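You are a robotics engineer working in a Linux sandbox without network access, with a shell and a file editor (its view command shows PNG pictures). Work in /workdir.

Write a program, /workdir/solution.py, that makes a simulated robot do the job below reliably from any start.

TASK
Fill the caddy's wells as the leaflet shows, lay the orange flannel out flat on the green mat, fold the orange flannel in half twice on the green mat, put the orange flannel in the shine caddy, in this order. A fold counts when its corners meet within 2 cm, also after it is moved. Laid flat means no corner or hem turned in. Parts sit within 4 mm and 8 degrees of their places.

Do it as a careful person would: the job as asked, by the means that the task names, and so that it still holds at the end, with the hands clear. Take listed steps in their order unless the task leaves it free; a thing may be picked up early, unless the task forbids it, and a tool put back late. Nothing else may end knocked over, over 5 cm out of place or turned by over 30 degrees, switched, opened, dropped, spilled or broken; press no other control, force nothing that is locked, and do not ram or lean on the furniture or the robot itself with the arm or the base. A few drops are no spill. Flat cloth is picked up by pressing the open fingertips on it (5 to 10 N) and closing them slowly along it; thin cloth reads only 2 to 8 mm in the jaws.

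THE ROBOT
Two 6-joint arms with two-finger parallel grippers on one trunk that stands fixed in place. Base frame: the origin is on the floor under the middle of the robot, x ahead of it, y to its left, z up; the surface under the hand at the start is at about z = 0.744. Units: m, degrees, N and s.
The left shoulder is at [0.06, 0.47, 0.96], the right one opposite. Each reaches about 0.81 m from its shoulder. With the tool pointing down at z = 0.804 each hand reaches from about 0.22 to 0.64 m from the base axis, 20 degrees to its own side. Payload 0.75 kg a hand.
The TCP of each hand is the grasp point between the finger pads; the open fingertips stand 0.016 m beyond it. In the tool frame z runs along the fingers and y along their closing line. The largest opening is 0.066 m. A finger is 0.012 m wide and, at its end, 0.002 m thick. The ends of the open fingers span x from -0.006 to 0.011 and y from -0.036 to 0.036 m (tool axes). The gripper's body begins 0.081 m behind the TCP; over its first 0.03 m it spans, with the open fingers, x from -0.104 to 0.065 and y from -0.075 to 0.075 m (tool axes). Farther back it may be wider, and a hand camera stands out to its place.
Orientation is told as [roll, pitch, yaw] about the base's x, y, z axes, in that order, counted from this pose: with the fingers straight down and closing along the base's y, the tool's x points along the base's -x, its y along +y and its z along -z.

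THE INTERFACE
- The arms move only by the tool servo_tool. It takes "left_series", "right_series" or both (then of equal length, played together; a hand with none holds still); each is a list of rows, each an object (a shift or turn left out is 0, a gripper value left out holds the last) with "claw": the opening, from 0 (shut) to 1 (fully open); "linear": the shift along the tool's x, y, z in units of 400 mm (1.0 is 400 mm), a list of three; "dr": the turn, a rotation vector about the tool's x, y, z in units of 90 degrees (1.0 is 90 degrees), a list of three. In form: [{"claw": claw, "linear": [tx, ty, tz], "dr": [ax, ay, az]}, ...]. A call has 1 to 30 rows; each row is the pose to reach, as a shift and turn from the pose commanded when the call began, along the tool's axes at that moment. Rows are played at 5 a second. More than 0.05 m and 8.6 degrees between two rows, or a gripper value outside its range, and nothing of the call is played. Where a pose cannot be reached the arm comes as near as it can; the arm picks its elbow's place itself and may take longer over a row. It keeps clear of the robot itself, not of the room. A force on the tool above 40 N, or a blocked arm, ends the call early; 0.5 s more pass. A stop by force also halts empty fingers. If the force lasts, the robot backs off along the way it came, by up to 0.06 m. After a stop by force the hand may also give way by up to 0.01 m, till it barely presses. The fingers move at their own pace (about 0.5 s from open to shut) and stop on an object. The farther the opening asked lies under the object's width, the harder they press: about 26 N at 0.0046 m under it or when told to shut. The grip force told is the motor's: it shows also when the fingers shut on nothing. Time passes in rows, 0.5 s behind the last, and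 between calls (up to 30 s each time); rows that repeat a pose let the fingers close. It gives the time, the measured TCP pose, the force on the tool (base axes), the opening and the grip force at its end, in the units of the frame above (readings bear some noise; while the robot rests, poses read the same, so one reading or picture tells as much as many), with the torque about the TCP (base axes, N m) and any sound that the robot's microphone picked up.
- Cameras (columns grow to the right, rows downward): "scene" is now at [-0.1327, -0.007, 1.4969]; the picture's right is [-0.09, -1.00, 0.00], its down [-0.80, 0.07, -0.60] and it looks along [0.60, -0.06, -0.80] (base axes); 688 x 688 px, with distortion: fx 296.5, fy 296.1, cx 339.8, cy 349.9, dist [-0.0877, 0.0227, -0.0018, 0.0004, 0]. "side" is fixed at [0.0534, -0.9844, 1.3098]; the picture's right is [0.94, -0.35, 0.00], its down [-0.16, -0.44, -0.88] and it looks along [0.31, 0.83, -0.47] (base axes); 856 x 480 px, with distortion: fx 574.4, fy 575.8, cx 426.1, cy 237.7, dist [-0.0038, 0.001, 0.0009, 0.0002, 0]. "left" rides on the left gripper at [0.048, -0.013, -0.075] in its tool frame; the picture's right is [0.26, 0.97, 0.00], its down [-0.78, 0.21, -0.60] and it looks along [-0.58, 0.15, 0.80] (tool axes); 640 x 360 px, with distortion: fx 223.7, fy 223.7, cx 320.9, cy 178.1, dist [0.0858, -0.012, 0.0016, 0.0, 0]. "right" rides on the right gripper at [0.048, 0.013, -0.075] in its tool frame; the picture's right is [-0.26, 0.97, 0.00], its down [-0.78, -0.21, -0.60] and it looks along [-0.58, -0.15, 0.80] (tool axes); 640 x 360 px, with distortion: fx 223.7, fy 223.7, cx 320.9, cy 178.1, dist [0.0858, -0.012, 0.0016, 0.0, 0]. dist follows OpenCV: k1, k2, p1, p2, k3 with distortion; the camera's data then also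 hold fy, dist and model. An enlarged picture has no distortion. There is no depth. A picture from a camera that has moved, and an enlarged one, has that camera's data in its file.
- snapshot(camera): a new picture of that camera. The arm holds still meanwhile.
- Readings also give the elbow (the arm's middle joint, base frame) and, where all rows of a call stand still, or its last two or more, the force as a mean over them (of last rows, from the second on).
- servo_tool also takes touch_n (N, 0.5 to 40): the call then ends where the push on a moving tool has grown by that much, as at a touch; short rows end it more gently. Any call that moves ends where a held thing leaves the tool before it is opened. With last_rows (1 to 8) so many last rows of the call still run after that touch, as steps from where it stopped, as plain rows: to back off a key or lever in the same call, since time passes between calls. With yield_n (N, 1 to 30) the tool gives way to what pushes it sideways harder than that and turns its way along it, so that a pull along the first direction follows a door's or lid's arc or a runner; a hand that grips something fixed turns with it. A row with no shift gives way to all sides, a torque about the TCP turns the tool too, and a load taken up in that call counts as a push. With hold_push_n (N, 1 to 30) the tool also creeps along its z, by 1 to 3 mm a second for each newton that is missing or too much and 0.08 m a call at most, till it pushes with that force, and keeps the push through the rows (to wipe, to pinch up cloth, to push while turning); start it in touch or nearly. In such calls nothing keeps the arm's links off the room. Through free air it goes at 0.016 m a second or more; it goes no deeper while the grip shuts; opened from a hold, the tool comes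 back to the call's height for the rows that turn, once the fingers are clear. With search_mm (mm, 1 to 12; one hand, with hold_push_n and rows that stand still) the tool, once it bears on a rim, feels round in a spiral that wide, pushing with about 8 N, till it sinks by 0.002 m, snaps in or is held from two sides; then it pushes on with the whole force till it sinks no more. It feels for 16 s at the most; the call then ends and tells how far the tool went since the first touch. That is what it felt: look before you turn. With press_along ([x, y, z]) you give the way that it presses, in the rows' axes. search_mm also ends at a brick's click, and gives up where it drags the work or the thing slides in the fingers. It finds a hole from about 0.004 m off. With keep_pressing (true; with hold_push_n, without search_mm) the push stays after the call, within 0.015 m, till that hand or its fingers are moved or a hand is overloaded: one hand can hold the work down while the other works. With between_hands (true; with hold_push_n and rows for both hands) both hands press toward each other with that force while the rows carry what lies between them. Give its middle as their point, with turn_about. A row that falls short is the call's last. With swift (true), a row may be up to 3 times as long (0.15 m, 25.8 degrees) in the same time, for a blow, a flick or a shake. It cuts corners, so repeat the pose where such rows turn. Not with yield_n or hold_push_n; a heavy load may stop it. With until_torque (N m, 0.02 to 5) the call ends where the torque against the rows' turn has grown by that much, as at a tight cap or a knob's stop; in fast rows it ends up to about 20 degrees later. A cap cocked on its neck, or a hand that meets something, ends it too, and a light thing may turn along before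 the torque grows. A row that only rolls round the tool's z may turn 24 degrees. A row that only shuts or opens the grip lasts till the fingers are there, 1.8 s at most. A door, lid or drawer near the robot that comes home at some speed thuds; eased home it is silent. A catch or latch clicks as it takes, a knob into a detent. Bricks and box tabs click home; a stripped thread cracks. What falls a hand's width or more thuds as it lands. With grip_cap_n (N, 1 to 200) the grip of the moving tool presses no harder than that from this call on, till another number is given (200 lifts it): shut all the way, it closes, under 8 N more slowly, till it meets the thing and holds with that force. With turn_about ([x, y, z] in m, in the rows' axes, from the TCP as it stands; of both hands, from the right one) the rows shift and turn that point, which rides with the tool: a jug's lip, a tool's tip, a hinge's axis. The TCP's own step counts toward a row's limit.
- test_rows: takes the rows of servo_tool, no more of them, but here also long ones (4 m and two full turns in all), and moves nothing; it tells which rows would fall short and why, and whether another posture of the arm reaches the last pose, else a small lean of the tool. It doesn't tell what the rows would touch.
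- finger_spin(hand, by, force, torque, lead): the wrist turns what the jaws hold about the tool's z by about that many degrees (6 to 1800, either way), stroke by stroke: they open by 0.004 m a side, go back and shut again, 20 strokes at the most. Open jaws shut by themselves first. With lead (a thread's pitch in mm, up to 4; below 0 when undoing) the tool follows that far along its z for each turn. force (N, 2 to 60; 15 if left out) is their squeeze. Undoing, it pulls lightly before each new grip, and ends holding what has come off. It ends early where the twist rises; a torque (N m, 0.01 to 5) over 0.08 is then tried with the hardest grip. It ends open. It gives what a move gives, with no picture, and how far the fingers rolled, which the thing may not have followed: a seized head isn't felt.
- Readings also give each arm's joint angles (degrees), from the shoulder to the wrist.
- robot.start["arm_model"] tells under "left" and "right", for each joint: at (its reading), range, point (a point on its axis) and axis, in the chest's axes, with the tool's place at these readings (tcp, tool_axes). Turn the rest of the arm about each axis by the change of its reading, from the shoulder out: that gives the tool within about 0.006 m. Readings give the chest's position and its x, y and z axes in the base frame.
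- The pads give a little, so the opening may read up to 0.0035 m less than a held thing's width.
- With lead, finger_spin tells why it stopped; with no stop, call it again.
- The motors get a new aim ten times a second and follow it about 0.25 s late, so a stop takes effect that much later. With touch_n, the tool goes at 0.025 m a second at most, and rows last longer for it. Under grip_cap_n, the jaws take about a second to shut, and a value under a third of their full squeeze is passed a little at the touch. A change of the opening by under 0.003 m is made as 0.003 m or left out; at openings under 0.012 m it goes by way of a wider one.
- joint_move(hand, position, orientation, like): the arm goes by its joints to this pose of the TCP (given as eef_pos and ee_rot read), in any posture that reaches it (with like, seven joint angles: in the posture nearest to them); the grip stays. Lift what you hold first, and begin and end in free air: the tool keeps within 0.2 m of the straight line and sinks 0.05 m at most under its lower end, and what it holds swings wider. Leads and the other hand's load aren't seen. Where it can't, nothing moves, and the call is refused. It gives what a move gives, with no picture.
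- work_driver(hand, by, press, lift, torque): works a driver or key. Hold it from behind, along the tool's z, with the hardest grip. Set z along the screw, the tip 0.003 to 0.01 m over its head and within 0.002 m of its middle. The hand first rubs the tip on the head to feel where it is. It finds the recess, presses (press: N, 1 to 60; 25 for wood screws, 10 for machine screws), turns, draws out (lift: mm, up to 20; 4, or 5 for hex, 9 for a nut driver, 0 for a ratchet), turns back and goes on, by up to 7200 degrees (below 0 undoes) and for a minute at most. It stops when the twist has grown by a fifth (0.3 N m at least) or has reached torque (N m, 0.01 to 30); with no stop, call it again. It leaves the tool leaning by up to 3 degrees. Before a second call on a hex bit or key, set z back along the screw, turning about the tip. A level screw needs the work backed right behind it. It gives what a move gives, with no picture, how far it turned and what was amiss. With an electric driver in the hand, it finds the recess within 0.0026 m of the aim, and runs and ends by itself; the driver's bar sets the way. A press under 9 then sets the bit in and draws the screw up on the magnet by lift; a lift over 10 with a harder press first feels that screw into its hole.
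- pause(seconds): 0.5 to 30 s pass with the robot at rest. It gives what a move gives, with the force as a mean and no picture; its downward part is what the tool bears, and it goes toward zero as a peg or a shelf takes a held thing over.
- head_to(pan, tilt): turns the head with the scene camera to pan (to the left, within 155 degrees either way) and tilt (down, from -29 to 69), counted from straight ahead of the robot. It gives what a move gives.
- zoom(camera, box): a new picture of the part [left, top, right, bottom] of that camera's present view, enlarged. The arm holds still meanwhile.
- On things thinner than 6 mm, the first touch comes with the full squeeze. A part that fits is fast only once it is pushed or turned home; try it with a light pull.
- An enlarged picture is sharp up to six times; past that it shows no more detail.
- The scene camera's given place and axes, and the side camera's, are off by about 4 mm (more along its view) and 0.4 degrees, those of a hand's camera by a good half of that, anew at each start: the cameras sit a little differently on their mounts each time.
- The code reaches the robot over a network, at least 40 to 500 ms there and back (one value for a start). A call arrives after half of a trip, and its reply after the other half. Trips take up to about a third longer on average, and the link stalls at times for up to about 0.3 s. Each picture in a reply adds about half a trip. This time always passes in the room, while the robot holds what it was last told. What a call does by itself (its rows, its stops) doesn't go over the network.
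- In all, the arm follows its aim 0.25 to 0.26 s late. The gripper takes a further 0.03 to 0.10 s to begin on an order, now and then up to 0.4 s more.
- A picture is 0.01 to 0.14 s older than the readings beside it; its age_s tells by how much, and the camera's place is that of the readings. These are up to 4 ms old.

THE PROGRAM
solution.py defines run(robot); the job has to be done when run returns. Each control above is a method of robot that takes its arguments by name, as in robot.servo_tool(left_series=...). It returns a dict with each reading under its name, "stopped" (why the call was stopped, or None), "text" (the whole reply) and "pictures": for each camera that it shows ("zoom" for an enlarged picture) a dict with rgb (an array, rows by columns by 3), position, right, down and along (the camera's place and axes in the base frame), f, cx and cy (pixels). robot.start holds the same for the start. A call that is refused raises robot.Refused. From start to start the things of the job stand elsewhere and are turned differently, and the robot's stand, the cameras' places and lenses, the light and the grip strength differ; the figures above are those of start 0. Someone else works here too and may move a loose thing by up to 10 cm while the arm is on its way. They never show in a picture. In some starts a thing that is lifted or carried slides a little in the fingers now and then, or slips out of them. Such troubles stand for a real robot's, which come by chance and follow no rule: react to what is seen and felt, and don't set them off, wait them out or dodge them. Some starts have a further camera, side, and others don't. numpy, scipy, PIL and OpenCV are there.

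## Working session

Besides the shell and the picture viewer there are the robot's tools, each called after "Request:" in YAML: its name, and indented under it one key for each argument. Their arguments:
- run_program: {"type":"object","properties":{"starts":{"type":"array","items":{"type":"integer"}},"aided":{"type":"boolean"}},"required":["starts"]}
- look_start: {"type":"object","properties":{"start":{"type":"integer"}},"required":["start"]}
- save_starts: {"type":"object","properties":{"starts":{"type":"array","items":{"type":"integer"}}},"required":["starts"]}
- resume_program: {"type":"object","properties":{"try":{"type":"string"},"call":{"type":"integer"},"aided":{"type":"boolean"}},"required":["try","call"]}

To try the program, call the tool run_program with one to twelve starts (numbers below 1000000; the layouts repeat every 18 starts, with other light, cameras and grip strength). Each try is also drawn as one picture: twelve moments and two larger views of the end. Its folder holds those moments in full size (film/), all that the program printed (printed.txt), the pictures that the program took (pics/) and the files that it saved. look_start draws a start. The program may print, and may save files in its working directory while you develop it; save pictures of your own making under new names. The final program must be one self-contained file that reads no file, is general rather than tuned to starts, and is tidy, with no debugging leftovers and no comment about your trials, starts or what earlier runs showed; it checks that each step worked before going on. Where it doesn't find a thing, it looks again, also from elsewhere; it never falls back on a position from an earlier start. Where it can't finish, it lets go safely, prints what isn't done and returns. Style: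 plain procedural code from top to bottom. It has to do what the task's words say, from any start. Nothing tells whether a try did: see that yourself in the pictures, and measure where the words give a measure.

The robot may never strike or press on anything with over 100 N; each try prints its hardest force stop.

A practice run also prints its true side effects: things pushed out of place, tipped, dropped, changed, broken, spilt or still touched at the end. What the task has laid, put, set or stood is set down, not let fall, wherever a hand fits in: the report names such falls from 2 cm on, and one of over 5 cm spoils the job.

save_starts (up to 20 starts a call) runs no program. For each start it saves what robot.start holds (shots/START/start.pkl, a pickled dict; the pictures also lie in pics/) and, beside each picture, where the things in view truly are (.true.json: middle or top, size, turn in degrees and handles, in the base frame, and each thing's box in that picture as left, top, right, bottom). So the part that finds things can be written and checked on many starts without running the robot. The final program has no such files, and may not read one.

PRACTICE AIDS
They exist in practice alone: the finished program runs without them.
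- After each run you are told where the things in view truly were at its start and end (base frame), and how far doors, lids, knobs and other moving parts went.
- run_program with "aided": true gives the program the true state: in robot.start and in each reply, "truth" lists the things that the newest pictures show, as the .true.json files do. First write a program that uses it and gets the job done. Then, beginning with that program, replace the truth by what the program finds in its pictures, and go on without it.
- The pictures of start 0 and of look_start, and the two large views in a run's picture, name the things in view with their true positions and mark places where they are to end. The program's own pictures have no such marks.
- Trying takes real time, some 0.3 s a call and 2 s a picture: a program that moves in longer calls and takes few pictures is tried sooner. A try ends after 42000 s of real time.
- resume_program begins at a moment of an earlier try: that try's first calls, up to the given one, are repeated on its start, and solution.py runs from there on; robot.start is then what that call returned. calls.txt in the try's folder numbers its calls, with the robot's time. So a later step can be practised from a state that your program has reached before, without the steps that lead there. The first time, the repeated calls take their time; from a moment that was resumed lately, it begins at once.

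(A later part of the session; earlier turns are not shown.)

Request:
run_program:
  starts: [1,3,5,7,9,12,14,20,22,24,31,35]
  aided: true

```text
start 1: the program ran to its end; ended at 782 s after 507 calls; force stops 0; side effects: none; picture: runs/112_start1/film.png
truly, at the start (base frame, m): wax tin middle [0.344, 0.299, 0.753], turned -88.0 degrees; dauber middle [0.312, 0.089, 0.779], turned -42.0 degrees; cream jar middle [0.4, 0.086, 0.764], turned -93.0 degrees; edge dye bottle middle [0.374, 0.156, 0.777], turned -101.0 degrees; orange flannel middle [0.636, 0.19, 0.753], its own corners [[0.668, 0.173, 0.741], [0.637, 0.086, 0.741], [0.622, 0.079, 0.749], [0.544, 0.26, 0.741]], 37% lying open; green mat top [0.495, -0.135, 0.744], turned -90.0 degrees; caddy top [0.525, -0.46, 0.746], turned -90.0 degrees; shine caddy middle [0.485, -0.46, 0.756], turned -90.0 degrees; leaflet middle [0.767, -0.334, 0.873], turned -96.0 degrees
truly, at the end (base frame, m): wax tin middle [0.381, -0.377, 0.759], turned -150.0 degrees; dauber middle [0.383, -0.441, 0.785], turned -166.0 degrees; cream jar middle [0.382, -0.497, 0.77], turned 126.0 degrees; edge dye bottle middle [0.381, -0.555, 0.783], turned 124.0 degrees; orange flannel middle [0.533, -0.468, 0.751], its own corners [[0.521, -0.381, 0.759], [0.527, -0.376, 0.753], [0.526, -0.376, 0.75], [0.517, -0.381, 0.761]], 25% lying open; green mat top [0.495, -0.135, 0.744], turned -90.0 degrees; caddy top [0.525, -0.46, 0.746], turned -90.0 degrees; dark heel lift middle [0.394, 0.623, 0.761], turned 0.0 degrees; rubber top piece middle [0.394, 0.535, 0.762], turned 0.0 degrees; steel shank middle [0.43, 0.473, 0.76], turned 0.0 degrees; dark heel lift middle [0.494, 0.623, 0.761], turned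 0.0 degrees; leather sole middle [0.495, 0.723, 0.768], turned 0.0 degrees; cork filler middle [0.497, 0.536, 0.76], turned 0.0 degrees; parts board middle [0.495, 0.615, 0.756], turned -90.0 degrees; shine caddy middle [0.485, -0.46, 0.756], turned -90.0 degrees; heel dowel middle [0.523, 0.475, 0.769], turned 0.0 degrees

start 3: the program ran to its end; ended at 789 s after 526 calls; force stops 0; side effects: none; picture: runs/112_start3/film.png
truly, at the start (base frame, m): wax tin middle [0.38, 0.354, 0.753], turned -11.0 degrees; dauber middle [0.336, 0.139, 0.779], turned -23.0 degrees; cream jar middle [0.301, 0.279, 0.764], turned 109.0 degrees; edge dye bottle middle [0.296, 0.374, 0.777], turned -120.0 degrees; orange flannel middle [0.579, 0.285, 0.755], its own corners [[0.613, 0.268, 0.741], [0.58, 0.194, 0.741], [0.61, 0.187, 0.741], [0.486, 0.32, 0.741]], 35% lying open; green mat top [0.445, -0.085, 0.744], turned -90.0 degrees; caddy top [0.475, -0.41, 0.746], turned -90.0 degrees; steel shank middle [0.38, 0.523, 0.76], turned 0.0 degrees; heel dowel middle [0.473, 0.525, 0.769], turned 0.0 degrees; heel dowel middle [0.518, 0.525, 0.769], turned 0.0 degrees; rubber top piece middle [0.344, 0.585, 0.762], turned 0.0 degrees; cork filler middle [0.447, 0.586, 0.76], turned 0.0 degrees; toe plate middle [0.541, 0.585, 0.761], turned 0.0 degrees
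truly, at the end (base frame, m): wax tin middle [0.333, -0.326, 0.759], turned -81.0 degrees; dauber middle [0.331, -0.39, 0.785], turned -31.0 degrees; cream jar middle [0.331, -0.447, 0.77], turned -47.0 degrees; edge dye bottle middle [0.331, -0.505, 0.783], turned 76.0 degrees; orange flannel middle [0.473, -0.409, 0.751], its own corners [[0.466, -0.316, 0.759], [0.464, -0.32, 0.752], [0.464, -0.32, 0.748], [0.457, -0.323, 0.762]], 26% lying open; green mat top [0.445, -0.085, 0.744], turned -90.0 degrees; caddy top [0.475, -0.41, 0.746], turned -90.0 degrees; rubber top piece middle [0.344, 0.585, 0.762], turned 0.0 degrees; dark heel lift middle [0.344, 0.673, 0.761], turned 0.0 degrees; steel shank middle [0.38, 0.523, 0.76], turned 0.0 degrees; cork filler middle [0.447, 0.586, 0.76], turned 0.0 degrees; dark heel lift middle [0.444, 0.673, 0.761], turned 0.0 degrees; parts board middle [0.445, 0.665, 0.756], turned -90.0 degrees; heel dowel middle [0.473, 0.525, 0.769], turned 0.0 degrees; leather sole middle [0.445, 0.773, 0.768], turned 0.0 degrees; heel dowel middle [0.518, 0.525, 0.769], turned 0.0 degrees

start 5: the program ran to its end; ended at 761 s after 499 calls; force stops 0; side effects: none; picture: runs/112_start5/film.png
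truly, at the start (base frame, m): wax tin middle [0.352, 0.513, 0.753], turned 90.0 degrees; dauber middle [0.337, 0.302, 0.779], turned -141.0 degrees; cream jar middle [0.345, 0.402, 0.764], turned -33.0 degrees; edge dye bottle middle [0.435, 0.313, 0.777], turned 137.0 degrees; orange flannel middle [0.593, 0.403, 0.756], its own corners [[0.616, 0.38, 0.741], [0.583, 0.298, 0.741], [0.624, 0.305, 0.742], [0.514, 0.458, 0.741]], 32% lying open; green mat top [0.445, 0.065, 0.744], turned -90.0 degrees; caddy top [0.475, -0.26, 0.746], turned -90.0 degrees; shine caddy middle [0.435, -0.26, 0.756], turned -90.0 degrees; steel shank middle [0.38, 0.673, 0.76], turned 0.0 degrees; heel dowel middle [0.473, 0.675, 0.769], turned 0.0 degrees; heel dowel middle [0.518, 0.675, 0.769], turned 0.0 degrees
truly, at the end (base frame, m): wax tin middle [0.333, -0.176, 0.759], turned 7.0 degrees; dauber middle [0.331, -0.24, 0.785], turned -162.0 degrees; cream jar middle [0.331, -0.297, 0.77], turned -79.0 degrees; edge dye bottle middle [0.331, -0.356, 0.783], turned 119.0 degrees; orange flannel middle [0.479, -0.258, 0.75], its own corners [[0.477, -0.168, 0.751], [0.474, -0.166, 0.749], [0.473, -0.165, 0.748], [0.472, -0.167, 0.751]], 26% lying open; green mat top [0.445, 0.065, 0.744], turned -90.0 degrees; caddy top [0.475, -0.261, 0.746], turned -90.0 degrees; steel shank middle [0.38, 0.673, 0.76], turned 0.0 degrees; rubber top piece middle [0.344, 0.735, 0.762], turned 0.0 degrees; heel dowel middle [0.473, 0.675, 0.769], turned 0.0 degrees; cork filler middle [0.447, 0.736, 0.76], turned 0.0 degrees; dark heel lift middle [0.344, 0.823, 0.761], turned 0.0 degrees; toe half middle [0.478, -0.698, 0.761], turned 0.0 degrees; heel dowel middle [0.518, 0.675, 0.769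], turned 0.0 degrees; toe half middle [0.477, -0.782, 0.761], turned 0.0 degrees; dark heel lift middle [0.444, 0.823, 0.761], turned 0.0 degrees

start 7: the program ran to its end; ended at 984 s after 616 calls; force stops 0; side effects: none; picture: runs/112_start7/film.png
truly, at the start (base frame, m): wax tin middle [0.327, 0.327, 0.753], turned 171.0 degrees; dauber middle [0.307, 0.157, 0.779], turned -72.0 degrees; cream jar middle [0.402, 0.125, 0.764], turned -127.0 degrees; edge dye bottle middle [0.305, 0.067, 0.777], turned -38.0 degrees; orange flannel middle [0.548, 0.2, 0.755], its own corners [[0.584, 0.195, 0.741], [0.605, 0.104, 0.741], [0.622, 0.14, 0.743], [0.471, 0.199, 0.741]], 32% lying open; green mat top [0.445, -0.135, 0.744], turned -90.0 degrees; caddy top [0.475, -0.46, 0.746], turned -90.0 degrees; shine caddy middle [0.435, -0.46, 0.756], turned -90.0 degrees; leaflet middle [0.724, -0.276, 0.873], turned -93.0 degrees
truly, at the end (base frame, m): wax tin middle [0.331, -0.376, 0.759], turned 94.0 degrees; dauber middle [0.332, -0.438, 0.785], turned -66.0 degrees; cream jar middle [0.331, -0.496, 0.77], turned 85.0 degrees; edge dye bottle middle [0.33, -0.553, 0.783], turned -169.0 degrees; orange flannel middle [0.482, -0.457, 0.751], its own corners [[0.48, -0.368, 0.763], [0.476, -0.366, 0.749], [0.478, -0.367, 0.751], [0.491, -0.362, 0.755]], 26% lying open; green mat top [0.445, -0.135, 0.744], turned -90.0 degrees; caddy top [0.475, -0.459, 0.746], turned -90.0 degrees; dark heel lift middle [0.344, 0.623, 0.761], turned 0.0 degrees; rubber top piece middle [0.344, 0.535, 0.762], turned 0.0 degrees; dark heel lift middle [0.444, 0.623, 0.761], turned 0.0 degrees; steel shank middle [0.38, 0.473, 0.76], turned 0.0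 degrees; cork filler middle [0.447, 0.536, 0.76], turned 0.0 degrees; leather sole middle [0.445, 0.723, 0.768], turned 0.0 degrees; parts board middle [0.445, 0.615, 0.756], turned -90.0 degrees; heel dowel middle [0.473, 0.475, 0.769], turned 0.0 degrees; shine caddy middle [0.435, -0.459, 0.756], turned -90.0 degrees

start 9: the program ran to its end; ended at 862 s after 528 calls; force stops 0; side effects: none; picture: runs/112_start9/film.png
truly, at the start (base frame, m): wax tin middle [0.348, 0.399, 0.753], turned 103.0 degrees; dauber middle [0.3, 0.301, 0.779], turned 110.0 degrees; cream jar middle [0.374, 0.479, 0.764], turned -29.0 degrees; edge dye bottle middle [0.424, 0.316, 0.777], turned 65.0 degrees; orange flannel middle [0.589, 0.411, 0.756], its own corners [[0.614, 0.402, 0.741], [0.597, 0.319, 0.741], [0.643, 0.329, 0.742], [0.491, 0.436, 0.741]], 34% lying open; green mat top [0.445, 0.065, 0.744], turned -90.0 degrees; caddy top [0.475, -0.26, 0.746], turned -90.0 degrees; shine caddy middle [0.435, -0.26, 0.756], turned -90.0 degrees; steel shank middle [0.38, 0.673, 0.76], turned 0.0 degrees; heel dowel middle [0.473, 0.675, 0.769], turned 0.0 degrees; heel dowel middle [0.518, 0.675, 0.769], turned 0.0 degrees; rubber top piece middle [0.344, 0.735, 0.762], turned 0.0 degrees
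truly, at the end (base frame, m): wax tin middle [0.335, -0.179, 0.759], turned 2.0 degrees; dauber middle [0.332, -0.241, 0.785], turned 98.0 degrees; cream jar middle [0.332, -0.297, 0.77], turned -92.0 degrees; edge dye bottle middle [0.33, -0.356, 0.783], turned 44.0 degrees; orange flannel middle [0.478, -0.265, 0.751], its own corners [[0.477, -0.177, 0.76], [0.468, -0.172, 0.756], [0.466, -0.172, 0.752], [0.473, -0.179, 0.762]], 26% lying open; green mat top [0.445, 0.065, 0.744], turned -90.0 degrees; caddy top [0.476, -0.264, 0.746], turned -91.0 degrees; steel shank middle [0.38, 0.673, 0.76], turned 0.0 degrees; rubber top piece middle [0.344, 0.735, 0.762], turned 0.0 degrees; heel dowel middle [0.473, 0.675, 0.769], turned 0.0 degrees; cork filler middle [0.447, 0.736, 0.76], turned 0.0 degrees; dark heel lift middle [0.344, 0.823, 0.761], turned 0.0 degrees; toe half middle [0.478, -0.698, 0.761], turned 0.0 degrees; heel dowel middle [0.518, 0.675, 0.769], turned 0.0 degrees; toe half middle [0.477, -0.782, 0.761], turned 0.0 degrees; dark heel lift middle [0.444, 0.823, 0.761], turned 0.0 degrees

start 12: the program ran to its end; ended at 988 s after 563 calls; force stops 0; side effects: none; picture: runs/112_start12/film.png
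truly, at the start (base frame, m): wax tin middle [0.24, 0.217, 0.753], turned 143.0 degrees; dauber middle [0.265, 0.424, 0.779], turned 169.0 degrees; cream jar middle [0.317, 0.267, 0.764], turned -90.0 degrees; edge dye bottle middle [0.333, 0.174, 0.777], turned -100.0 degrees; orange flannel middle [0.496, 0.279, 0.756], its own corners [[0.525, 0.268, 0.741], [0.498, 0.177, 0.741], [0.547, 0.194, 0.744], [0.43, 0.31, 0.741]], 29% lying open; green mat top [0.395, -0.085, 0.744], turned -90.0 degrees; caddy top [0.425, -0.41, 0.746], turned -90.0 degrees; steel shank middle [0.33, 0.523, 0.76], turned 0.0 degrees; heel dowel middle [0.423, 0.525, 0.769], turned 0.0 degrees; heel dowel middle [0.468, 0.525, 0.769], turned 0.0 degrees; cork filler middle [0.397, 0.586, 0.76], turned 0.0 degrees; rubber top piece middle [0.294, 0.585, 0.762], turned 0.0 degrees
truly, at the end (base frame, m): wax tin middle [0.281, -0.328, 0.759], turned 18.0 degrees; dauber middle [0.28, -0.391, 0.785], turned 128.0 degrees; cream jar middle [0.281, -0.447, 0.77], turned 113.0 degrees; edge dye bottle middle [0.28, -0.504, 0.783], turned 118.0 degrees; orange flannel middle [0.42, -0.411, 0.75], its own corners [[0.416, -0.319, 0.752], [0.412, -0.319, 0.751], [0.406, -0.322, 0.75], [0.416, -0.321, 0.761]], 26% lying open; green mat top [0.395, -0.085, 0.744], turned -90.0 degrees; caddy top [0.425, -0.41, 0.746], turned -90.0 degrees; rubber top piece middle [0.294, 0.585, 0.762], turned 0.0 degrees; dark heel lift middle [0.294, 0.673, 0.761], turned 0.0 degrees; dark heel lift middle [0.394, 0.673, 0.761], turned 0.0 degrees; cork filler middle [0.397, 0.586, 0.76], turned 0.0 degrees; steel shank middle [0.33, 0.523, 0.76], turned 0.0 degrees; parts board middle [0.395, 0.665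, 0.756], turned -90.0 degrees; heel dowel middle [0.423, 0.525, 0.769], turned 0.0 degrees; leather sole middle [0.395, 0.773, 0.768], turned 0.0 degrees; heel dowel middle [0.468, 0.525, 0.769], turned 0.0 degrees

start 14: the program ran to its end; ended at 849 s after 524 calls; force stops 0; side effects: none; picture: runs/112_start14/film.png
truly, at the start (base frame, m): wax tin middle [0.238, 0.553, 0.753], turned 164.0 degrees; dauber middle [0.225, 0.315, 0.779], turned -136.0 degrees; cream jar middle [0.325, 0.525, 0.764], turned -42.0 degrees; edge dye bottle middle [0.285, 0.388, 0.777], turned -92.0 degrees; orange flannel middle [0.476, 0.44, 0.755], its own corners [[0.515, 0.427, 0.741], [0.477, 0.344, 0.741], [0.482, 0.336, 0.743], [0.403, 0.479, 0.742]], 37% lying open; green mat top [0.345, 0.065, 0.744], turned -90.0 degrees; caddy top [0.375, -0.26, 0.746], turned -90.0 degrees; shine caddy middle [0.335, -0.26, 0.756], turned -90.0 degrees; leaflet middle [0.627, -0.01, 0.873], turned -94.0 degrees; heel dowel middle [0.372, 0.675, 0.769], turned 0.0 degrees; heel dowel middle [0.417, 0.675, 0.769], turned 0.0 degrees; steel shank middle [0.28, 0.673, 0.76], turned 0.0 degrees; cork filler middle [0.347, 0.736, 0.76], turned 0.0 degrees
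truly, at the end (base frame, m): wax tin middle [0.23, -0.177, 0.759], turned -13.0 degrees; dauber middle [0.231, -0.241, 0.785], turned -122.0 degrees; cream jar middle [0.23, -0.297, 0.77], turned 126.0 degrees; edge dye bottle middle [0.229, -0.356, 0.783], turned -59.0 degrees; orange flannel middle [0.379, -0.269, 0.751], its own corners [[0.371, -0.178, 0.755], [0.364, -0.178, 0.763], [0.378, -0.18, 0.747], [0.379, -0.179, 0.754]], 26% lying open; green mat top [0.345, 0.065, 0.744], turned -90.0 degrees; caddy top [0.374, -0.261, 0.746], turned -91.0 degrees; steel shank middle [0.28, 0.673, 0.76], turned 0.0 degrees; heel dowel middle [0.372, 0.675, 0.769], turned 0.0 degrees; rubber top piece middle [0.244, 0.735, 0.762], turned 0.0 degrees; toe half middle [0.378, -0.698, 0.761], turned 0.0 degrees; heel dowel middle [0.417, 0.675, 0.769], turned 0.0 degrees; cork filler middle [0.347, 0.736, 0.76], turned 0.0 degrees; toe half middle [0.378, -0.782, 0.761], turned 0.0 degrees; toe plate middle [0.441, 0.735, 0.761], turned 0.0 degrees; dark heel lift middle [0.244, 0.823, 0.761], turned 0.0 degrees

start 20: the program ran to its end; ended at 915 s after 501 calls; force stops 0; side effects: none; picture: runs/112_start20/film.png
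truly, at the start (base frame, m): wax tin middle [0.357, 0.349, 0.753], turned 146.0 degrees; dauber middle [0.269, 0.063, 0.779], turned -17.0 degrees; cream jar middle [0.381, 0.215, 0.764], turned -94.0 degrees; edge dye bottle middle [0.36, 0.147, 0.777], turned 86.0 degrees; orange flannel middle [0.531, 0.164, 0.755], its own corners [[0.561, 0.152, 0.741], [0.532, 0.056, 0.741], [0.546, 0.065, 0.743], [0.446, 0.223, 0.741]], 37% lying open; green mat top [0.445, -0.135, 0.744], turned -90.0 degrees; caddy top [0.475, -0.46, 0.746], turned -90.0 degrees; shine caddy middle [0.435, -0.46, 0.756], turned -90.0 degrees; leaflet middle [0.737, -0.318, 0.873], turned -89.0 degrees; steel shank middle [0.38, 0.473, 0.76], turned 0.0 degrees; heel dowel middle [0.473, 0.475, 0.769], turned 0.0 degrees
truly, at the end (base frame, m): wax tin middle [0.329, -0.379, 0.759], turned 54.0 degrees; dauber middle [0.33, -0.441, 0.785], turned -19.0 degrees; cream jar middle [0.33, -0.499, 0.77], turned 26.0 degrees; edge dye bottle middle [0.33, -0.556, 0.783], turned -56.0 degrees; orange flannel middle [0.478, -0.466, 0.751], its own corners [[0.478, -0.372, 0.756], [0.472, -0.376, 0.749], [0.472, -0.376, 0.747], [0.464, -0.381, 0.762]], 26% lying open; green mat top [0.445, -0.135, 0.744], turned -90.0 degrees; caddy top [0.474, -0.461, 0.746], turned -90.0 degrees; dark heel lift middle [0.344, 0.623, 0.761], turned 0.0 degrees; rubber top piece middle [0.344, 0.535, 0.762], turned 0.0 degrees; dark heel lift middle [0.444, 0.623, 0.761], turned 0.0 degrees; steel shank middle [0.38, 0.473, 0.76], turned 0.0 degrees; leather sole middle [0.445, 0.723, 0.768], turned 0.0 degrees; cork filler middle [0.447, 0.536, 0.76], turned 0.0 degrees; parts board middle [0.445, 0.615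, 0.756], turned -90.0 degrees; shine caddy middle [0.434, -0.461, 0.756], turned -90.0 degrees; heel dowel middle [0.473, 0.475, 0.769], turned 0.0 degrees

start 22: the program ran to its end; ended at 787 s after 500 calls; force stops 0; side effects: none; picture: runs/112_start22/film.png
truly, at the start (base frame, m): wax tin middle [0.343, 0.172, 0.753], turned 34.0 degrees; dauber middle [0.35, 0.304, 0.779], turned 171.0 degrees; cream jar middle [0.47, 0.357, 0.764], turned -118.0 degrees; edge dye bottle middle [0.453, 0.156, 0.777], turned -59.0 degrees; orange flannel middle [0.635, 0.193, 0.757], its own corners [[0.657, 0.172, 0.741], [0.649, 0.104, 0.758], [0.65, 0.091, 0.761], [0.579, 0.271, 0.741]], 29% lying open; green mat top [0.495, -0.135, 0.744], turned -90.0 degrees; caddy top [0.525, -0.46, 0.746], turned -90.0 degrees; steel shank middle [0.43, 0.473, 0.76], turned 0.0 degrees; heel dowel middle [0.522, 0.475, 0.769], turned 0.0 degrees; heel dowel middle [0.567, 0.475, 0.769], turned 0.0 degrees; rubber top piece middle [0.394, 0.535, 0.762], turned 0.0 degrees; cork filler middle [0.497, 0.536, 0.76], turned 0.0 degrees
truly, at the end (base frame, m): wax tin middle [0.382, -0.378, 0.759], turned -20.0 degrees; dauber middle [0.382, -0.441, 0.785], turned 148.0 degrees; cream jar middle [0.381, -0.497, 0.77], turned 68.0 degrees; edge dye bottle middle [0.382, -0.554, 0.783], turned 160.0 degrees; orange flannel middle [0.528, -0.466, 0.751], its own corners [[0.516, -0.375, 0.754], [0.514, -0.376, 0.755], [0.51, -0.383, 0.77], [0.512, -0.377, 0.753]], 26% lying open; green mat top [0.495, -0.135, 0.744], turned -90.0 degrees; caddy top [0.525, -0.46, 0.746], turned -90.0 degrees; dark heel lift middle [0.394, 0.623, 0.761], turned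 0.0 degrees; rubber top piece middle [0.394, 0.535, 0.762], turned 0.0 degrees; steel shank middle [0.43, 0.473, 0.76], turned 0.0 degrees; dark heel lift middle [0.494, 0.623, 0.761], turned 0.0 degrees; cork filler middle [0.497, 0.536, 0.76], turned 0.0 degrees; leather sole middle [0.495, 0.723, 0.768], turned 0.0 degrees; parts board middle [0.495, 0.615, 0.756], turned -90.0 degrees; shine caddy middle [0.485, -0.46, 0.756], turned -90.0 degrees; heel dowel middle [0.522, 0.475, 0.769], turned 0.0 degrees

start 24: the program ran to its end; ended at 940 s after 526 calls; force stops 0; side effects: none; picture: runs/112_start24/film.png
truly, at the start (base frame, m): wax tin middle [0.394, 0.424, 0.753], turned 115.0 degrees; dauber middle [0.274, 0.415, 0.779], turned 19.0 degrees; cream jar middle [0.302, 0.221, 0.764], turned 175.0 degrees; edge dye bottle middle [0.315, 0.492, 0.777], turned -34.0 degrees; orange flannel middle [0.558, 0.342, 0.756], its own corners [[0.584, 0.334, 0.741], [0.557, 0.244, 0.741], [0.604, 0.265, 0.744], [0.483, 0.371, 0.741]], 31% lying open; green mat top [0.445, -0.035, 0.744], turned -90.0 degrees; caddy top [0.475, -0.36, 0.746], turned -90.0 degrees; heel dowel middle [0.473, 0.575, 0.769], turned 0.0 degrees; steel shank middle [0.38, 0.573, 0.76], turned 0.0 degrees; heel dowel middle [0.518, 0.575, 0.769], turned 0.0 degrees; cork filler middle [0.447, 0.636, 0.76], turned 0.0 degrees; rubber top piece middle [0.344, 0.635, 0.762], turned 0.0 degrees; toe plate middle [0.541, 0.635, 0.761], turned 0.0 degrees; dark heel lift middle [0.444, 0.723, 0.761], turned 0.0 degrees; dark heel lift middle [0.344, 0.723, 0.761], turned 0.0 degrees; parts board middle [0.445, 0.715, 0.756], turned -90.0 degrees
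truly, at the end (base frame, m): wax tin middle [0.332, -0.277, 0.759], turned 38.0 degrees; dauber middle [0.332, -0.338, 0.785], turned -52.0 degrees; cream jar middle [0.331, -0.397, 0.77], turned 95.0 degrees; edge dye bottle middle [0.331, -0.454, 0.783], turned 135.0 degrees; orange flannel middle [0.481, -0.347, 0.75], its own corners [[0.48, -0.255, 0.756], [0.486, -0.252, 0.752], [0.485, -0.257, 0.75], [0.479, -0.258, 0.748]], 27% lying open; green mat top [0.445, -0.035, 0.744], turned -90.0 degrees; caddy top [0.475, -0.359, 0.746], turned -90.0 degrees; rubber top piece middle [0.344, 0.635, 0.762], turned 0.0 degrees; steel shank middle [0.38, 0.573, 0.76], turned 0.0 degrees; dark heel lift middle [0.344, 0.723, 0.761], turned 0.0 degrees; cork filler middle [0.447, 0.636, 0.76], turned 0.0 degrees; heel dowel middle [0.473, 0.575, 0.769], turned 0.0 degrees; dark heel lift middle [0.444, 0.723, 0.761], turned 0.0 degrees; parts board middle [0.445, 0.715, 0.756], turned -90.0 degrees; heel dowel middle [0.518, 0.575, 0.769], turned 0.0 degrees; toe plate middle [0.541, 0.635, 0.761], turned 0.0 degrees

start 31: the program ran to its end; ended at 907 s after 564 calls; force stops 0; side effects: none; picture: runs/112_start31/film.png
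truly, at the start (base frame, m): wax tin middle [0.392, 0.175, 0.753], turned -165.0 degrees; dauber middle [0.297, 0.221, 0.779], turned -165.0 degrees; cream jar middle [0.405, 0.387, 0.764], turned 174.0 degrees; edge dye bottle middle [0.305, 0.151, 0.777], turned 132.0 degrees; orange flannel middle [0.583, 0.25, 0.759], its own corners [[0.606, 0.224, 0.741], [0.567, 0.163, 0.763], [0.607, 0.157, 0.741], [0.512, 0.289, 0.741]], 28% lying open; green mat top [0.445, -0.085, 0.744], turned -90.0 degrees; caddy top [0.475, -0.41, 0.746], turned -90.0 degrees; heel dowel middle [0.472, 0.525, 0.769], turned 0.0 degrees; heel dowel middle [0.517, 0.525, 0.769], turned 0.0 degrees; steel shank middle [0.38, 0.523, 0.76], turned 0.0 degrees; cork filler middle [0.447, 0.586, 0.76], turned 0.0 degrees; rubber top piece middle [0.344, 0.585, 0.762], turned 0.0 degrees; toe plate middle [0.541, 0.585, 0.761], turned 0.0 degrees; shine caddy middle [0.435, -0.41, 0.756], turned -90.0 degrees
truly, at the end (base frame, m): wax tin middle [0.323, -0.326, 0.759], turned 124.0 degrees; dauber middle [0.319, -0.389, 0.785], turned -165.0 degrees; cream jar middle [0.318, -0.446, 0.77], turned -19.0 degrees; edge dye bottle middle [0.316, -0.504, 0.783], turned -12.0 degrees; orange flannel middle [0.464, -0.418, 0.751], its own corners [[0.451, -0.326, 0.755], [0.461, -0.324, 0.752], [0.458, -0.328, 0.747], [0.45, -0.336, 0.764]], 26% lying open; green mat top [0.445, -0.085, 0.744], turned -90.0 degrees; caddy top [0.462, -0.411, 0.746], turned -91.0 degrees; rubber top piece middle [0.344, 0.585, 0.762], turned 0.0 degrees; dark heel lift middle [0.344, 0.673, 0.761], turned 0.0 degrees; steel shank middle [0.38, 0.523, 0.76], turned 0.0 degrees; cork filler middle [0.447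, 0.586, 0.76], turned 0.0 degrees; dark heel lift middle [0.444, 0.673, 0.761], turned 0.0 degrees; parts board middle [0.445, 0.665, 0.756], turned -90.0 degrees; heel dowel middle [0.472, 0.525, 0.769], turned 0.0 degrees; leather sole middle [0.445, 0.773, 0.768], turned 0.0 degrees; heel dowel middle [0.517, 0.525, 0.769], turned 0.0 degrees

start 35: the program ran to its end; ended at 823 s after 538 calls; force stops 0; side effects: none; picture: runs/112_start35/film.png
truly, at the start (base frame, m): wax tin middle [0.442, 0.344, 0.753], turned -144.0 degrees; dauber middle [0.472, 0.154, 0.779], turned -143.0 degrees; cream jar middle [0.358, 0.198, 0.764], turned -116.0 degrees; edge dye bottle middle [0.357, 0.264, 0.777], turned 8.0 degrees; orange flannel middle [0.558, 0.2, 0.756], its own corners [[0.594, 0.169, 0.741], [0.555, 0.093, 0.741], [0.59, 0.123, 0.757], [0.467, 0.304, 0.741]], 32% lying open; green mat top [0.495, -0.135, 0.744], turned -90.0 degrees; caddy top [0.525, -0.46, 0.746], turned -90.0 degrees; steel shank middle [0.43, 0.473, 0.76], turned 0.0 degrees; heel dowel middle [0.523, 0.475, 0.769], turned 0.0 degrees; heel dowel middle [0.568, 0.475, 0.769], turned 0.0 degrees; rubber top piece middle [0.394, 0.535, 0.762], turned 0.0 degrees; cork filler middle [0.497, 0.536, 0.76], turned 0.0 degrees
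truly, at the end (base frame, m): wax tin middle [0.381, -0.377, 0.759], turned 140.0 degrees; dauber middle [0.379, -0.44, 0.785], turned 64.0 degrees; cream jar middle [0.379, -0.496, 0.77], turned 116.0 degrees; edge dye bottle middle [0.378, -0.554, 0.783], turned -138.0 degrees; orange flannel middle [0.526, -0.463, 0.751], its own corners [[0.517, -0.368, 0.763], [0.518, -0.373, 0.749], [0.524, -0.376, 0.749], [0.504, -0.378, 0.76]], 27% lying open; green mat top [0.495, -0.135, 0.744], turned -90.0 degrees; caddy top [0.523, -0.46, 0.746], turned -90.0 degrees; dark heel lift middle [0.394, 0.623, 0.761], turned 0.0 degrees; rubber top piece middle [0.394, 0.535, 0.762], turned 0.0 degrees; steel shank middle [0.43, 0.473, 0.76], turned 0.0 degrees; dark heel lift middle [0.494, 0.623, 0.761], turned 0.0 degrees; cork filler middle [0.497, 0.536, 0.76], turned 0.0 degrees; leather sole middle [0.495, 0.723, 0.768], turned 0.0 degrees; parts board middle [0.495, 0.615, 0.756], turned -90.0 degrees; shine caddy middle [0.483, -0.46, 0.756], turned -90.0 degrees; heel dowel middle [0.523, 0.475, 0.769], turned 0.0 degrees
```

```bash
cd /workdir && python3 dev/t82.py runs/112_start* | grep -v "taut\|laid  *L" | cut -c1-200
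```

```text
== runs/112_start1
     flat far L (587  35 14) R (586 -239 11) near L (315  38  9) R (311 -238  3)
 359 first_fold  L (  0  -1  4) A (542  29  1)  R (-13   3 17) A (527 -246 10) 
 374 stroked     L (  0  -1  3) A (536  31  1)  R ( -6   3 16) A (526 -243  7) 
 389 ironed      L (  1  -1  3) A (534  32  1)  R ( -2   2 11) A (526 -245  4) 
 405 drawn       L (  0   0  3) A (330  29  1)  R ( -2  -1 10) A (605  29  3) 
 427 laid        (521  46  3) ( -2   0  7) (-30  -3 12) (-26  -5 14) max 31 
       edge 26 stripe -35 e -9
 430 laid        (522  49  6) ( -1  -1 10) (-40  -5 14) (-37  -8 16) max 41 
       edge 39 stripe -34 e 3
 431 laid        (522  49  6) ( -1  -1 10) (-40  -5 14) (-37  -8 16) max 41 
 439 second_fold (522  49  4) ( -1   0  8) (-14   1 19) (-17  -3 20) max 24 
 455 stroked     (520  50  2) ( -1   0  6) ( -7   1 13) (-10   2 15) max 17 
 469 turned      (346 -30  2) (  0  -2  6) ( -2  -8 13) ( -2 -12 15) max 18 
 486 crimped     (343 -31  2) (  0  -1  6) ( -2  -6 12) ( -2  -7 13) max 13 
 502 laid        (526 -377  6) (  1   0  9) ( -5  -5 15) ( -8  -5 17) max 14 
 507 stow        (526 -376  6) (  1   0  9) ( -5  -5 15) ( -9  -5 17) max 15 
== runs/112_start12
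     flat far L (536  88 14) R (537 -188 11) near L (271  82  3) R (267 -190  5)
 417 first_fold  L (-19  -7 11) A (521  75 13)  R (-43   1 23) A (507 -200 11) 
 432 stroked     L (  7 -14 16) A (524  73  4)  R ( -6  -6 14) A (505 -200  9) 
 448 ironed      L (  7 -14 16) A (524  73  4)  R ( -4  -7  9) A (503 -203  6) 
 464 drawn       L ( 12   5 18) A (301  53  7)  R (  8  -2  8) A (570  49  6) 
 485 laid        (519  68  2) (  7  -2  6) ( -7  -1 36) (-19 -12 11) max 35 
       edge 20 stripe -40 e -10
 487 laid        (515  70  4) (  6  -3  8) (-12  -2 36) (-24 -12 11) max 34 
       edge 25 stripe -41 e -4
 488 laid        (515  70  4) (  6  -3  8) (-11  -2 36) (-24 -12 11) max 34 
 496 second_fold (514  70  3) (  7  -2  4) ( 13   1  5) (  3  -9 23) max 23 
 512 stroked     (508  69  2) (  7  -2  3) ( 12   1  4) ( 11  -6 16) max 19 
 526 turned      (305 -45  2) (  2   6  3) ( -1  12  5) (  5  10 17) max 19 
 542 crimped     (301 -48  2) (  1   7  2) ( -1  14  3) (  3  15 11) max 18 
 558 laid        (406 -323  6) (  5   3  7) ( 10   3  8) (  9   1 17) max 14 
 563 stow        (406 -322  6) (  6   3  7) ( 10   3  8) ( 10   1 17) max 15 
== runs/112_start14
     flat far L (514 166  1) R (516 -108  1) near L (240 167  1) R (243 -104  1)
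 402 first_fold  L (-15  -2 18) A (515 169  1)  R (-20   1 17) A (506 -106  1) 
 417 stroked     L ( -4  -3 15) A (510 169  1)  R ( -7   0 16) A (503 -103  1) 
 431 ironed      L ( -4  -3 16) A (509 169  1)  R ( -4   0 14) A (505 -104  1) 
 447 drawn       L (  2  -5 16) A (258  60  1)  R ( -2  -3 18) A (535  56 -2) 
 468 laid        (510  67  1) ( -3   0 13) (-40  10 17) (-38   8  9) max 44 
       edge 30 stripe -38 e -2
 469 laid        (510  67  1) ( -3   0 13) (-40  10 17) (-38   8  9) max 44 
 475 second_fold (509  68  1) ( -1   2  8) (-10  15 18) (-16  12 21) max 28 
 477 stroked     (509  68  1) ( -1   2  8) (-10  15 18) (-16  12 21) max 28 
 491 turned      (327  49  1) ( -2  -1  8) (-16  -9 17) (-14 -17 21) max 30 
 504 crimped     (328  52  1) ( -2  -1  6) (-16  -4  3) (-15  -7 14) max 21 
 519 laid        (378 -183  3) (  2   0 10) ( -6   1 11) (-13   1 19) max 21 
 524 stow        (378 -180  3) (  1   1 10) ( -7   2 11) (-14   2 19) max 21 
== runs/112_start20
     flat far L (536  33 24) R (553 -232 11) near L (278  43  8) R (282 -230  5)
 356 first_fold  L (  2   1 13) A (523  35 11)  R ( -5  10  8) A (527 -237  7) 
 371 stroked     L (  2   0  8) A (520  36  6)  R ( -2   7  8) A (527 -236  5) 
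 387 ironed      L (  2   0  8) A (519  36  7)  R (  1   2  5) A (524 -237  4) 
 402 drawn       L (  0   2  8) A (290  35  6)  R ( -2   2  5) A (563  37  3) 
 423 laid        (536  43  3) ( -1   1  4) (-36  10 36) (-40   0 10) max 50 
       edge 34 stripe -50 e 14
 427 laid        (538  46  1) ( -1   1  2) (-21   7 36) (-25  -3 10) max 41 
       edge 19 stripe -55 e 4
 428 laid        (538  46  1) ( -1   1  2) (-21   7 36) (-25  -3 10) max 41 
 434 second_fold (538  47  1) ( -1   2  2) (  6   9  8) (-21   0 14) max 29 
 450 stroked     (536  49  1) ( -1   2  2) (  7   9  6) (-13  13 12) max 21 
 464 turned      (323 -18  1) ( -3  -1  2) ( -9   7  6) (-15 -12 12) max 22 
 480 crimped     (322 -15  1) ( -3  -2  2) (-10   6  4) (-17 -11 11) max 23 
 496 laid        (472 -377  3) (  0   0  5) (  6   4 12) ( -8  -6 19) max 19 
 501 stow        (472 -376  3) (  0   0  5) (  6   4 12) ( -8  -5 18) max 18 
== runs/112_start22
     flat far L (591  33  2) R (583 -234  7) near L (326  33 11) R (316 -235  1)
 357 first_fold  L (-19 -19 26) A (509  53  1)  R ( -4  -4 20) A (529 -216  7) 
 372 stroked     L ( -3  -9 19) A (507  53  1)  R (  2  -3 16) A (529 -214  7) 
 388 ironed      L ( -3  -9 19) A (507  53  1)  R (  1  -3 11) A (529 -218  6) 
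 403 drawn       L (  9  -6 18) A (329  34  2)  R (  3   1 12) A (601  25  6) 
 423 laid        (514  36  7) (  2   2 10) (-19   4 36) (-29   6 10) max 35 
       edge 24 stripe -32 e -14
 425 laid        (501  37  6) (  2   2  9) (-20   1 37) (-30   3 12) max 37 
       edge 29 stripe -32 e -9
 428 laid        (498  37  7) (  3   2 10) (-25   1 38) (-35   3 12) max 40 
       edge 34 stripe -32 e -4
 429 laid        (498  37  7) (  3   2 10) (-25   1 38) (-35   3 12) max 40 
 435 second_fold (499  38  5) (  3   1  7) (  1   4  9) (-24   1 25) max 32 
 451 stroked     (494  38  4) (  3   1  5) (  3   4  8) ( -5   5 21) max 18 
 465 turned      (353 -38  4) ( -1   2  6) ( -4   2  8) ( -5  -7 23) max 21 
 481 crimped     (350 -43  4) ( -2   2  5) ( -5   3  8) ( -8  -3 18) max 16 
 495 laid        (513 -378  9) (  3   2 10) (  1   2 12) ( -3  -6 26) max 19 
 500 stow        (512 -377  9) (  4   2 10) (  2   1 11) ( -2  -6 26) max 19 
== runs/112_start24
     flat far L (571 142 11) R (574 -131  9) near L (299 136  3) R (302 -141  1)
 382 first_fold  L (-13  -6 18) A (515 148 10)  R (-15  -3 18) A (528 -125  6) 
 397 stroked     L ( -3  -4 13) A (511 144 10)  R ( -5  -3 12) A (524 -123  4) 
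 413 ironed      L ( -4  -4 13) A (511 145 10)  R ( -6  -4  8) A (528 -123  5) 
 428 drawn       L (  4  -4 13) A (302  73 10)  R (  3  -6  8) A (575  61  5) 
 448 laid        (532  76  3) (  6  -5  6) (-30  -4 17) (-22   2 10) max 38 
       edge 19 stripe -36 e -15
 452 laid        (522  76  4) (  6  -4  7) (-36  -5 15) (-28   1  9) max 43 
       edge 28 stripe -37 e -5
 453 laid        (522  76  3) (  6  -4  7) (-36  -5 15) (-28   1  9) max 43 
 459 second_fold (523  76  2) (  6  -4  3) (  7   1 14) ( -8   2 21) max 24 
 475 stroked     (519  75  2) (  6  -4  4) ( 10   2  8) (  4   4 13) max 12 
 489 turned      (321 -30  2) (  5   6  4) ( -1  11  8) ( -3   4 14) max 13 
 505 crimped     (317 -35  2) (  4   5  3) ( -3  11  5) ( -4   6  9) max 12 
 521 laid        (478 -267  4) (  6   1  6) (  7   5  8) (  2   3 12) max 9 
 526 stow        (479 -258  4) (  6   1  6) (  7   6  8) (  1   3 12) max 10 
== runs/112_start3
     flat far L (548  80 16) R (550 -192 12) near L (281  90  1) R (281 -186  3)
 377 first_fold  L (-12  -1 20) A (522  82 10)  R (-10   4 18) A (518 -194  8) 
 392 stroked     L ( -2   0 20) A (520  81  9)  R ( -4   3 17) A (519 -191  6) 
 408 ironed      L ( -3   0 20) A (518  82 10)  R (  0   3 12) A (520 -192  2) 
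 423 drawn       L ( -1  -3 20) A (289  49 10)  R ( -3   1 12) A (563  60  2) 
 446 laid        (532  64  1) ( -2   3  5) (-37  -1 31) (-41   0 19) max 48 
       edge 25 stripe -38 e -7
 450 laid        (524  69  2) ( -2   1 10) (-36  -5 34) (-39  -4 21) max 48 
       edge 27 stripe -40 e -3
 451 laid        (524  69  2) ( -2   1 10) (-36  -5 34) (-39  -4 21) max 48 
 459 second_fold (524  72  1) ( -2   2  2) (  3   4 14) (-13  -5 17) max 21 
 475 stroked     (517  74  1) ( -2   1  3) (  7   6 10) ( -6   1 11) max 14 
 489 turned      (308 -37  1) ( -1  -2  4) ( -6   5 11) ( -2  -7 11) max 13 
 505 crimped     (303 -37  1) ( -1  -1  3) ( -7   7  7) ( -7  -4 14) max 15 
 521 laid        (465 -328  5) ( -1   0  8) (  1   4 16) ( -8  -5 19) max 17 
 526 stow        (464 -320  4) (  0   0  8) (  2   4 15) ( -7  -3 18) max 16 
== runs/112_start31
     flat far L (568  87 15) R (577 -184 11) near L (299  78  7) R (307 -196  4)
 417 first_fold  L (  9  -7  1) A (525  88  3)  R (-12  -6 16) A (533 -185  3) 
 432 stroked     L ( 10  -8  2) A (523  86  3)  R ( -3  -7 14) A (529 -185  2) 
 448 ironed      L ( 11  -9  1) A (523  82  3)  R (  1  -7 10) A (521 -193  1) 
 463 drawn       L (  9  10  2) A (297  54  3)  R (  7   1 11) A (571  49  1) 
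 486 laid        (524  57  1) (  3   0 11) (-22   2 37) (-20 -15 18) max 42 
       edge 21 stripe -40 e -9
 489 laid        (527  55  1) (  3   0 11) (-33   4 37) (-32 -13 17) max 49 
       edge 32 stripe -40 e 2
 490 laid        (527  55  1) (  3   0 11) (-33   4 37) (-32 -13 17) max 49 
 498 second_fold (523  59  1) (  3   1  9) ( -1   7 12) (-23  -6 15) max 28 
 514 stroked     (520  58  1) (  3   2  7) ( -2   8  9) (-14   3 16) max 21 
 528 turned      (328 -13  1) ( -1   3  7) ( -7  -2 10) ( -3 -14 17) max 21 
 543 crimped     (325 -18  1) ( -2   4  3) (-11  -4  6) ( -2 -12 18) max 22 
 559 laid        (458 -329  3) (  3   3  9) ( -7   1 11) ( -8  -9 20) max 21 
 564 stow        (458 -328  3) (  3   4  8) ( -7   2 11) ( -8  -8 20) max 20 
== runs/112_start35
     flat far L (581  41 11) R (588 -234  9) near L (314  36  8) R (315 -236  7)
 396 first_fold  L (  7  -3 16) A (523  18  8)  R (  5  11 13) A (507 -256  7) 
 411 stroked     L ( 12  -2  6) A (522  18  3)  R (  8   7  7) A (505 -253  4) 
 427 ironed      L ( 12  -2  6) A (522  15  3)  R (  9   4  2) A (502 -258  2) 
 443 drawn       L (  2  12  6) A (335  20  3)  R ( -4   9  3) A (609   4  2) 
 464 laid        (501  35  3) ( -6   6  1) (-36  -1 10) (-35  -6  8) max 37 
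       edge 38 stripe -35 e 3
 465 laid        (501  35  3) ( -6   6  1) (-36  -1 10) (-35  -6  8) max 37 
 471 second_fold (501  34  1) ( -5   7  1) ( -2  12 21) (-25  -1 21) max 32 
 487 stroked     (498  35  2) ( -5   7  1) (  2  14 14) (-27  -2 21) max 34 
 501 turned      (348 -41  2) ( -6  -5  1) (-13   1 14) (  2 -28 20) max 33 
 517 crimped     (343 -50  1) ( -7  -5  1) (-14   1 13) ( -5 -13 12) max 18 
 533 laid        (524 -376  6) ( -6   2  6) ( -7   7 19) (-20  -2 16) max 22 
 538 stow        (524 -376  5) ( -6   3  5) ( -7   8 19) (-20  -2 16) max 23 
== runs/112_start5
     flat far L (552 152 21) R (565 -110  4) near L (297 168  9) R (289 -105 10)
 359 first_fold  L (  4  -4 11) A (527 170 13)  R ( -2  10  3) A (532 -101  3) 
 374 stroked     L (  4  -5  9) A (528 170 12)  R ( -2   8  3) A (531 -99  2) 
 390 ironed      L (  4  -5 10) A (526 169 12)  R (  0   4  3) A (526 -104  1) 
 406 drawn       L (  5   3 10) A (293  61 12)  R ( -5  -1  3) A (566  65  1) 
 426 laid        (523  70  2) ( -3  -1  4) (-19 -15 35) (-22 -15 37) max 44 
       edge 22 stripe -35 e -13
 430 laid        (522  70  1) ( -2  -1  4) (-31 -14 34) (-34 -14 35) max 50 
       edge 33 stripe -37 e -0
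 431 laid        (522  70  1) ( -2  -1  4) (-31 -14 34) (-34 -14 35) max 50 
 437 second_fold (514  73  1) ( -2  -1  4) (  1  -1  7) ( -5   0  7) max 8 
 453 stroked     (512  70  2) ( -3  -1  3) (  1   0  5) ( -5   3  6) max 7 
 467 turned      (316  44  2) (  1  -2  4) ( -1   1  5) ( -3  -5  6) max 7 
 481 crimped     (318  44  2) (  1  -2  3) ( -1   2  5) ( -6  -3  5) max 7 
 494 laid        (473 -167  4) (  1  -1  5) (  4  -3  7) ( -1  -2  7) max 6 
 499 stow        (473 -165  4) (  1  -1  5) (  4  -3  7) ( -1  -2  7) max 6 
== runs/112_start7
     flat far L (566  54  5) R (572 -215  1) near L (297  44  3) R (301 -230  1)
 469 first_fold  L (-20 -19 19) A (522  46  7)  R (-45  -8  7) A (522 -222  1) 
 484 stroked     L ( -3 -13  9) A (520  45  3)  R ( -4   4 12) A (518 -225  2) 
 500 ironed      L ( -4 -13  9) A (520  46  3)  R ( -2  -1 12) A (515 -228  2) 
 515 drawn       L ( 11  -5  9) A (301  30  3)  R (  0  -3 13) A (575   3  1) 
 535 laid        (530  21  2) ( -2   1  7) (-20  -5 39) (-20   2 27) max 42 
       edge 17 stripe -37 e -16
 539 laid        (518  23  2) (  1   0  4) (-22  -9 40) (-24  -1 28) max 45 
       edge 23 stripe -54 e 7
 542 laid        (521  24  1) (  1   0  5) (-21  -9 37) (-21  -1 25) max 43 
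       edge 22 stripe -48 e -0
 543 laid        (521  24  1) (  1   0  5) (-21  -9 37) (-21  -1 25) max 43 
 549 second_fold (510  26  2) (  1   0  6) ( 16  -2  6) ( -7  -4 22) max 28 
 564 stroked     (508  26  2) (  1   0  4) ( 16  -1  6) ( -1  -1 18) max 21 
 578 turned      (312 -36  2) (  0   1  4) (  1  16  5) (  2  -1 19) max 22 
 595 crimped     (309 -34  2) (  0   2  4) (  0  15  7) (  1   3 15) max 16 
 611 laid        (476 -367  5) (  2  -1  8) ( 15   4 11) (  4  -3 19) max 17 
 616 stow        (476 -366  5) (  2  -1  7) ( 15   4 11) (  4  -2 19) max 17 
== runs/112_start9
     flat far L (555 158 24) R (553 -106  9) near L (293 181  5) R (282 -94  3)
 382 first_fold  L (  9  -6  8) A (536 166 11)  R (-14  -1 16) A (531 -106  7) 
 397 stroked     L ( 12  -6  1) A (537 165  6)  R ( -7  -1 15) A (529 -105  5) 
 412 ironed      L ( 12  -6  1) A (535 166  6)  R ( -3  -1 11) A (528 -110  3) 
 428 drawn       L (  5  11  2) A (294  51  6)  R ( -1  -3 11) A (570  59  3) 
 451 laid        (529  58  1) ( -1  -1  6) (-30   6 15) (-28  -1  8) max 34 
       edge 26 stripe -43 e -1
 452 laid        (529  58  1) ( -1  -1  6) (-30   6 15) (-28  -1  8) max 34 
 460 second_fold (517  63  1) (  0  -1  4) ( -1   5 17) (-12  -3 20) max 23 
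 476 stroked     (514  61  1) ( -1   0  3) (  3   8 10) ( -3   3 15) max 15 
 490 turned      (334  46  1) (  0  -1  3) ( -7   4 11) ( -5  -4 14) max 14 
 507 crimped     (339  52  1) (  0  -1  3) ( -7   4 11) ( -6  -2 13) max 14 
 523 laid        (466 -174  8) (  2  -1 12) ( 11  -6 16) (  7  -9 18) max 15 
 528 stow        (466 -172  8) (  2   0 12) ( 11  -5 16) (  7  -7 18) max 14 
```

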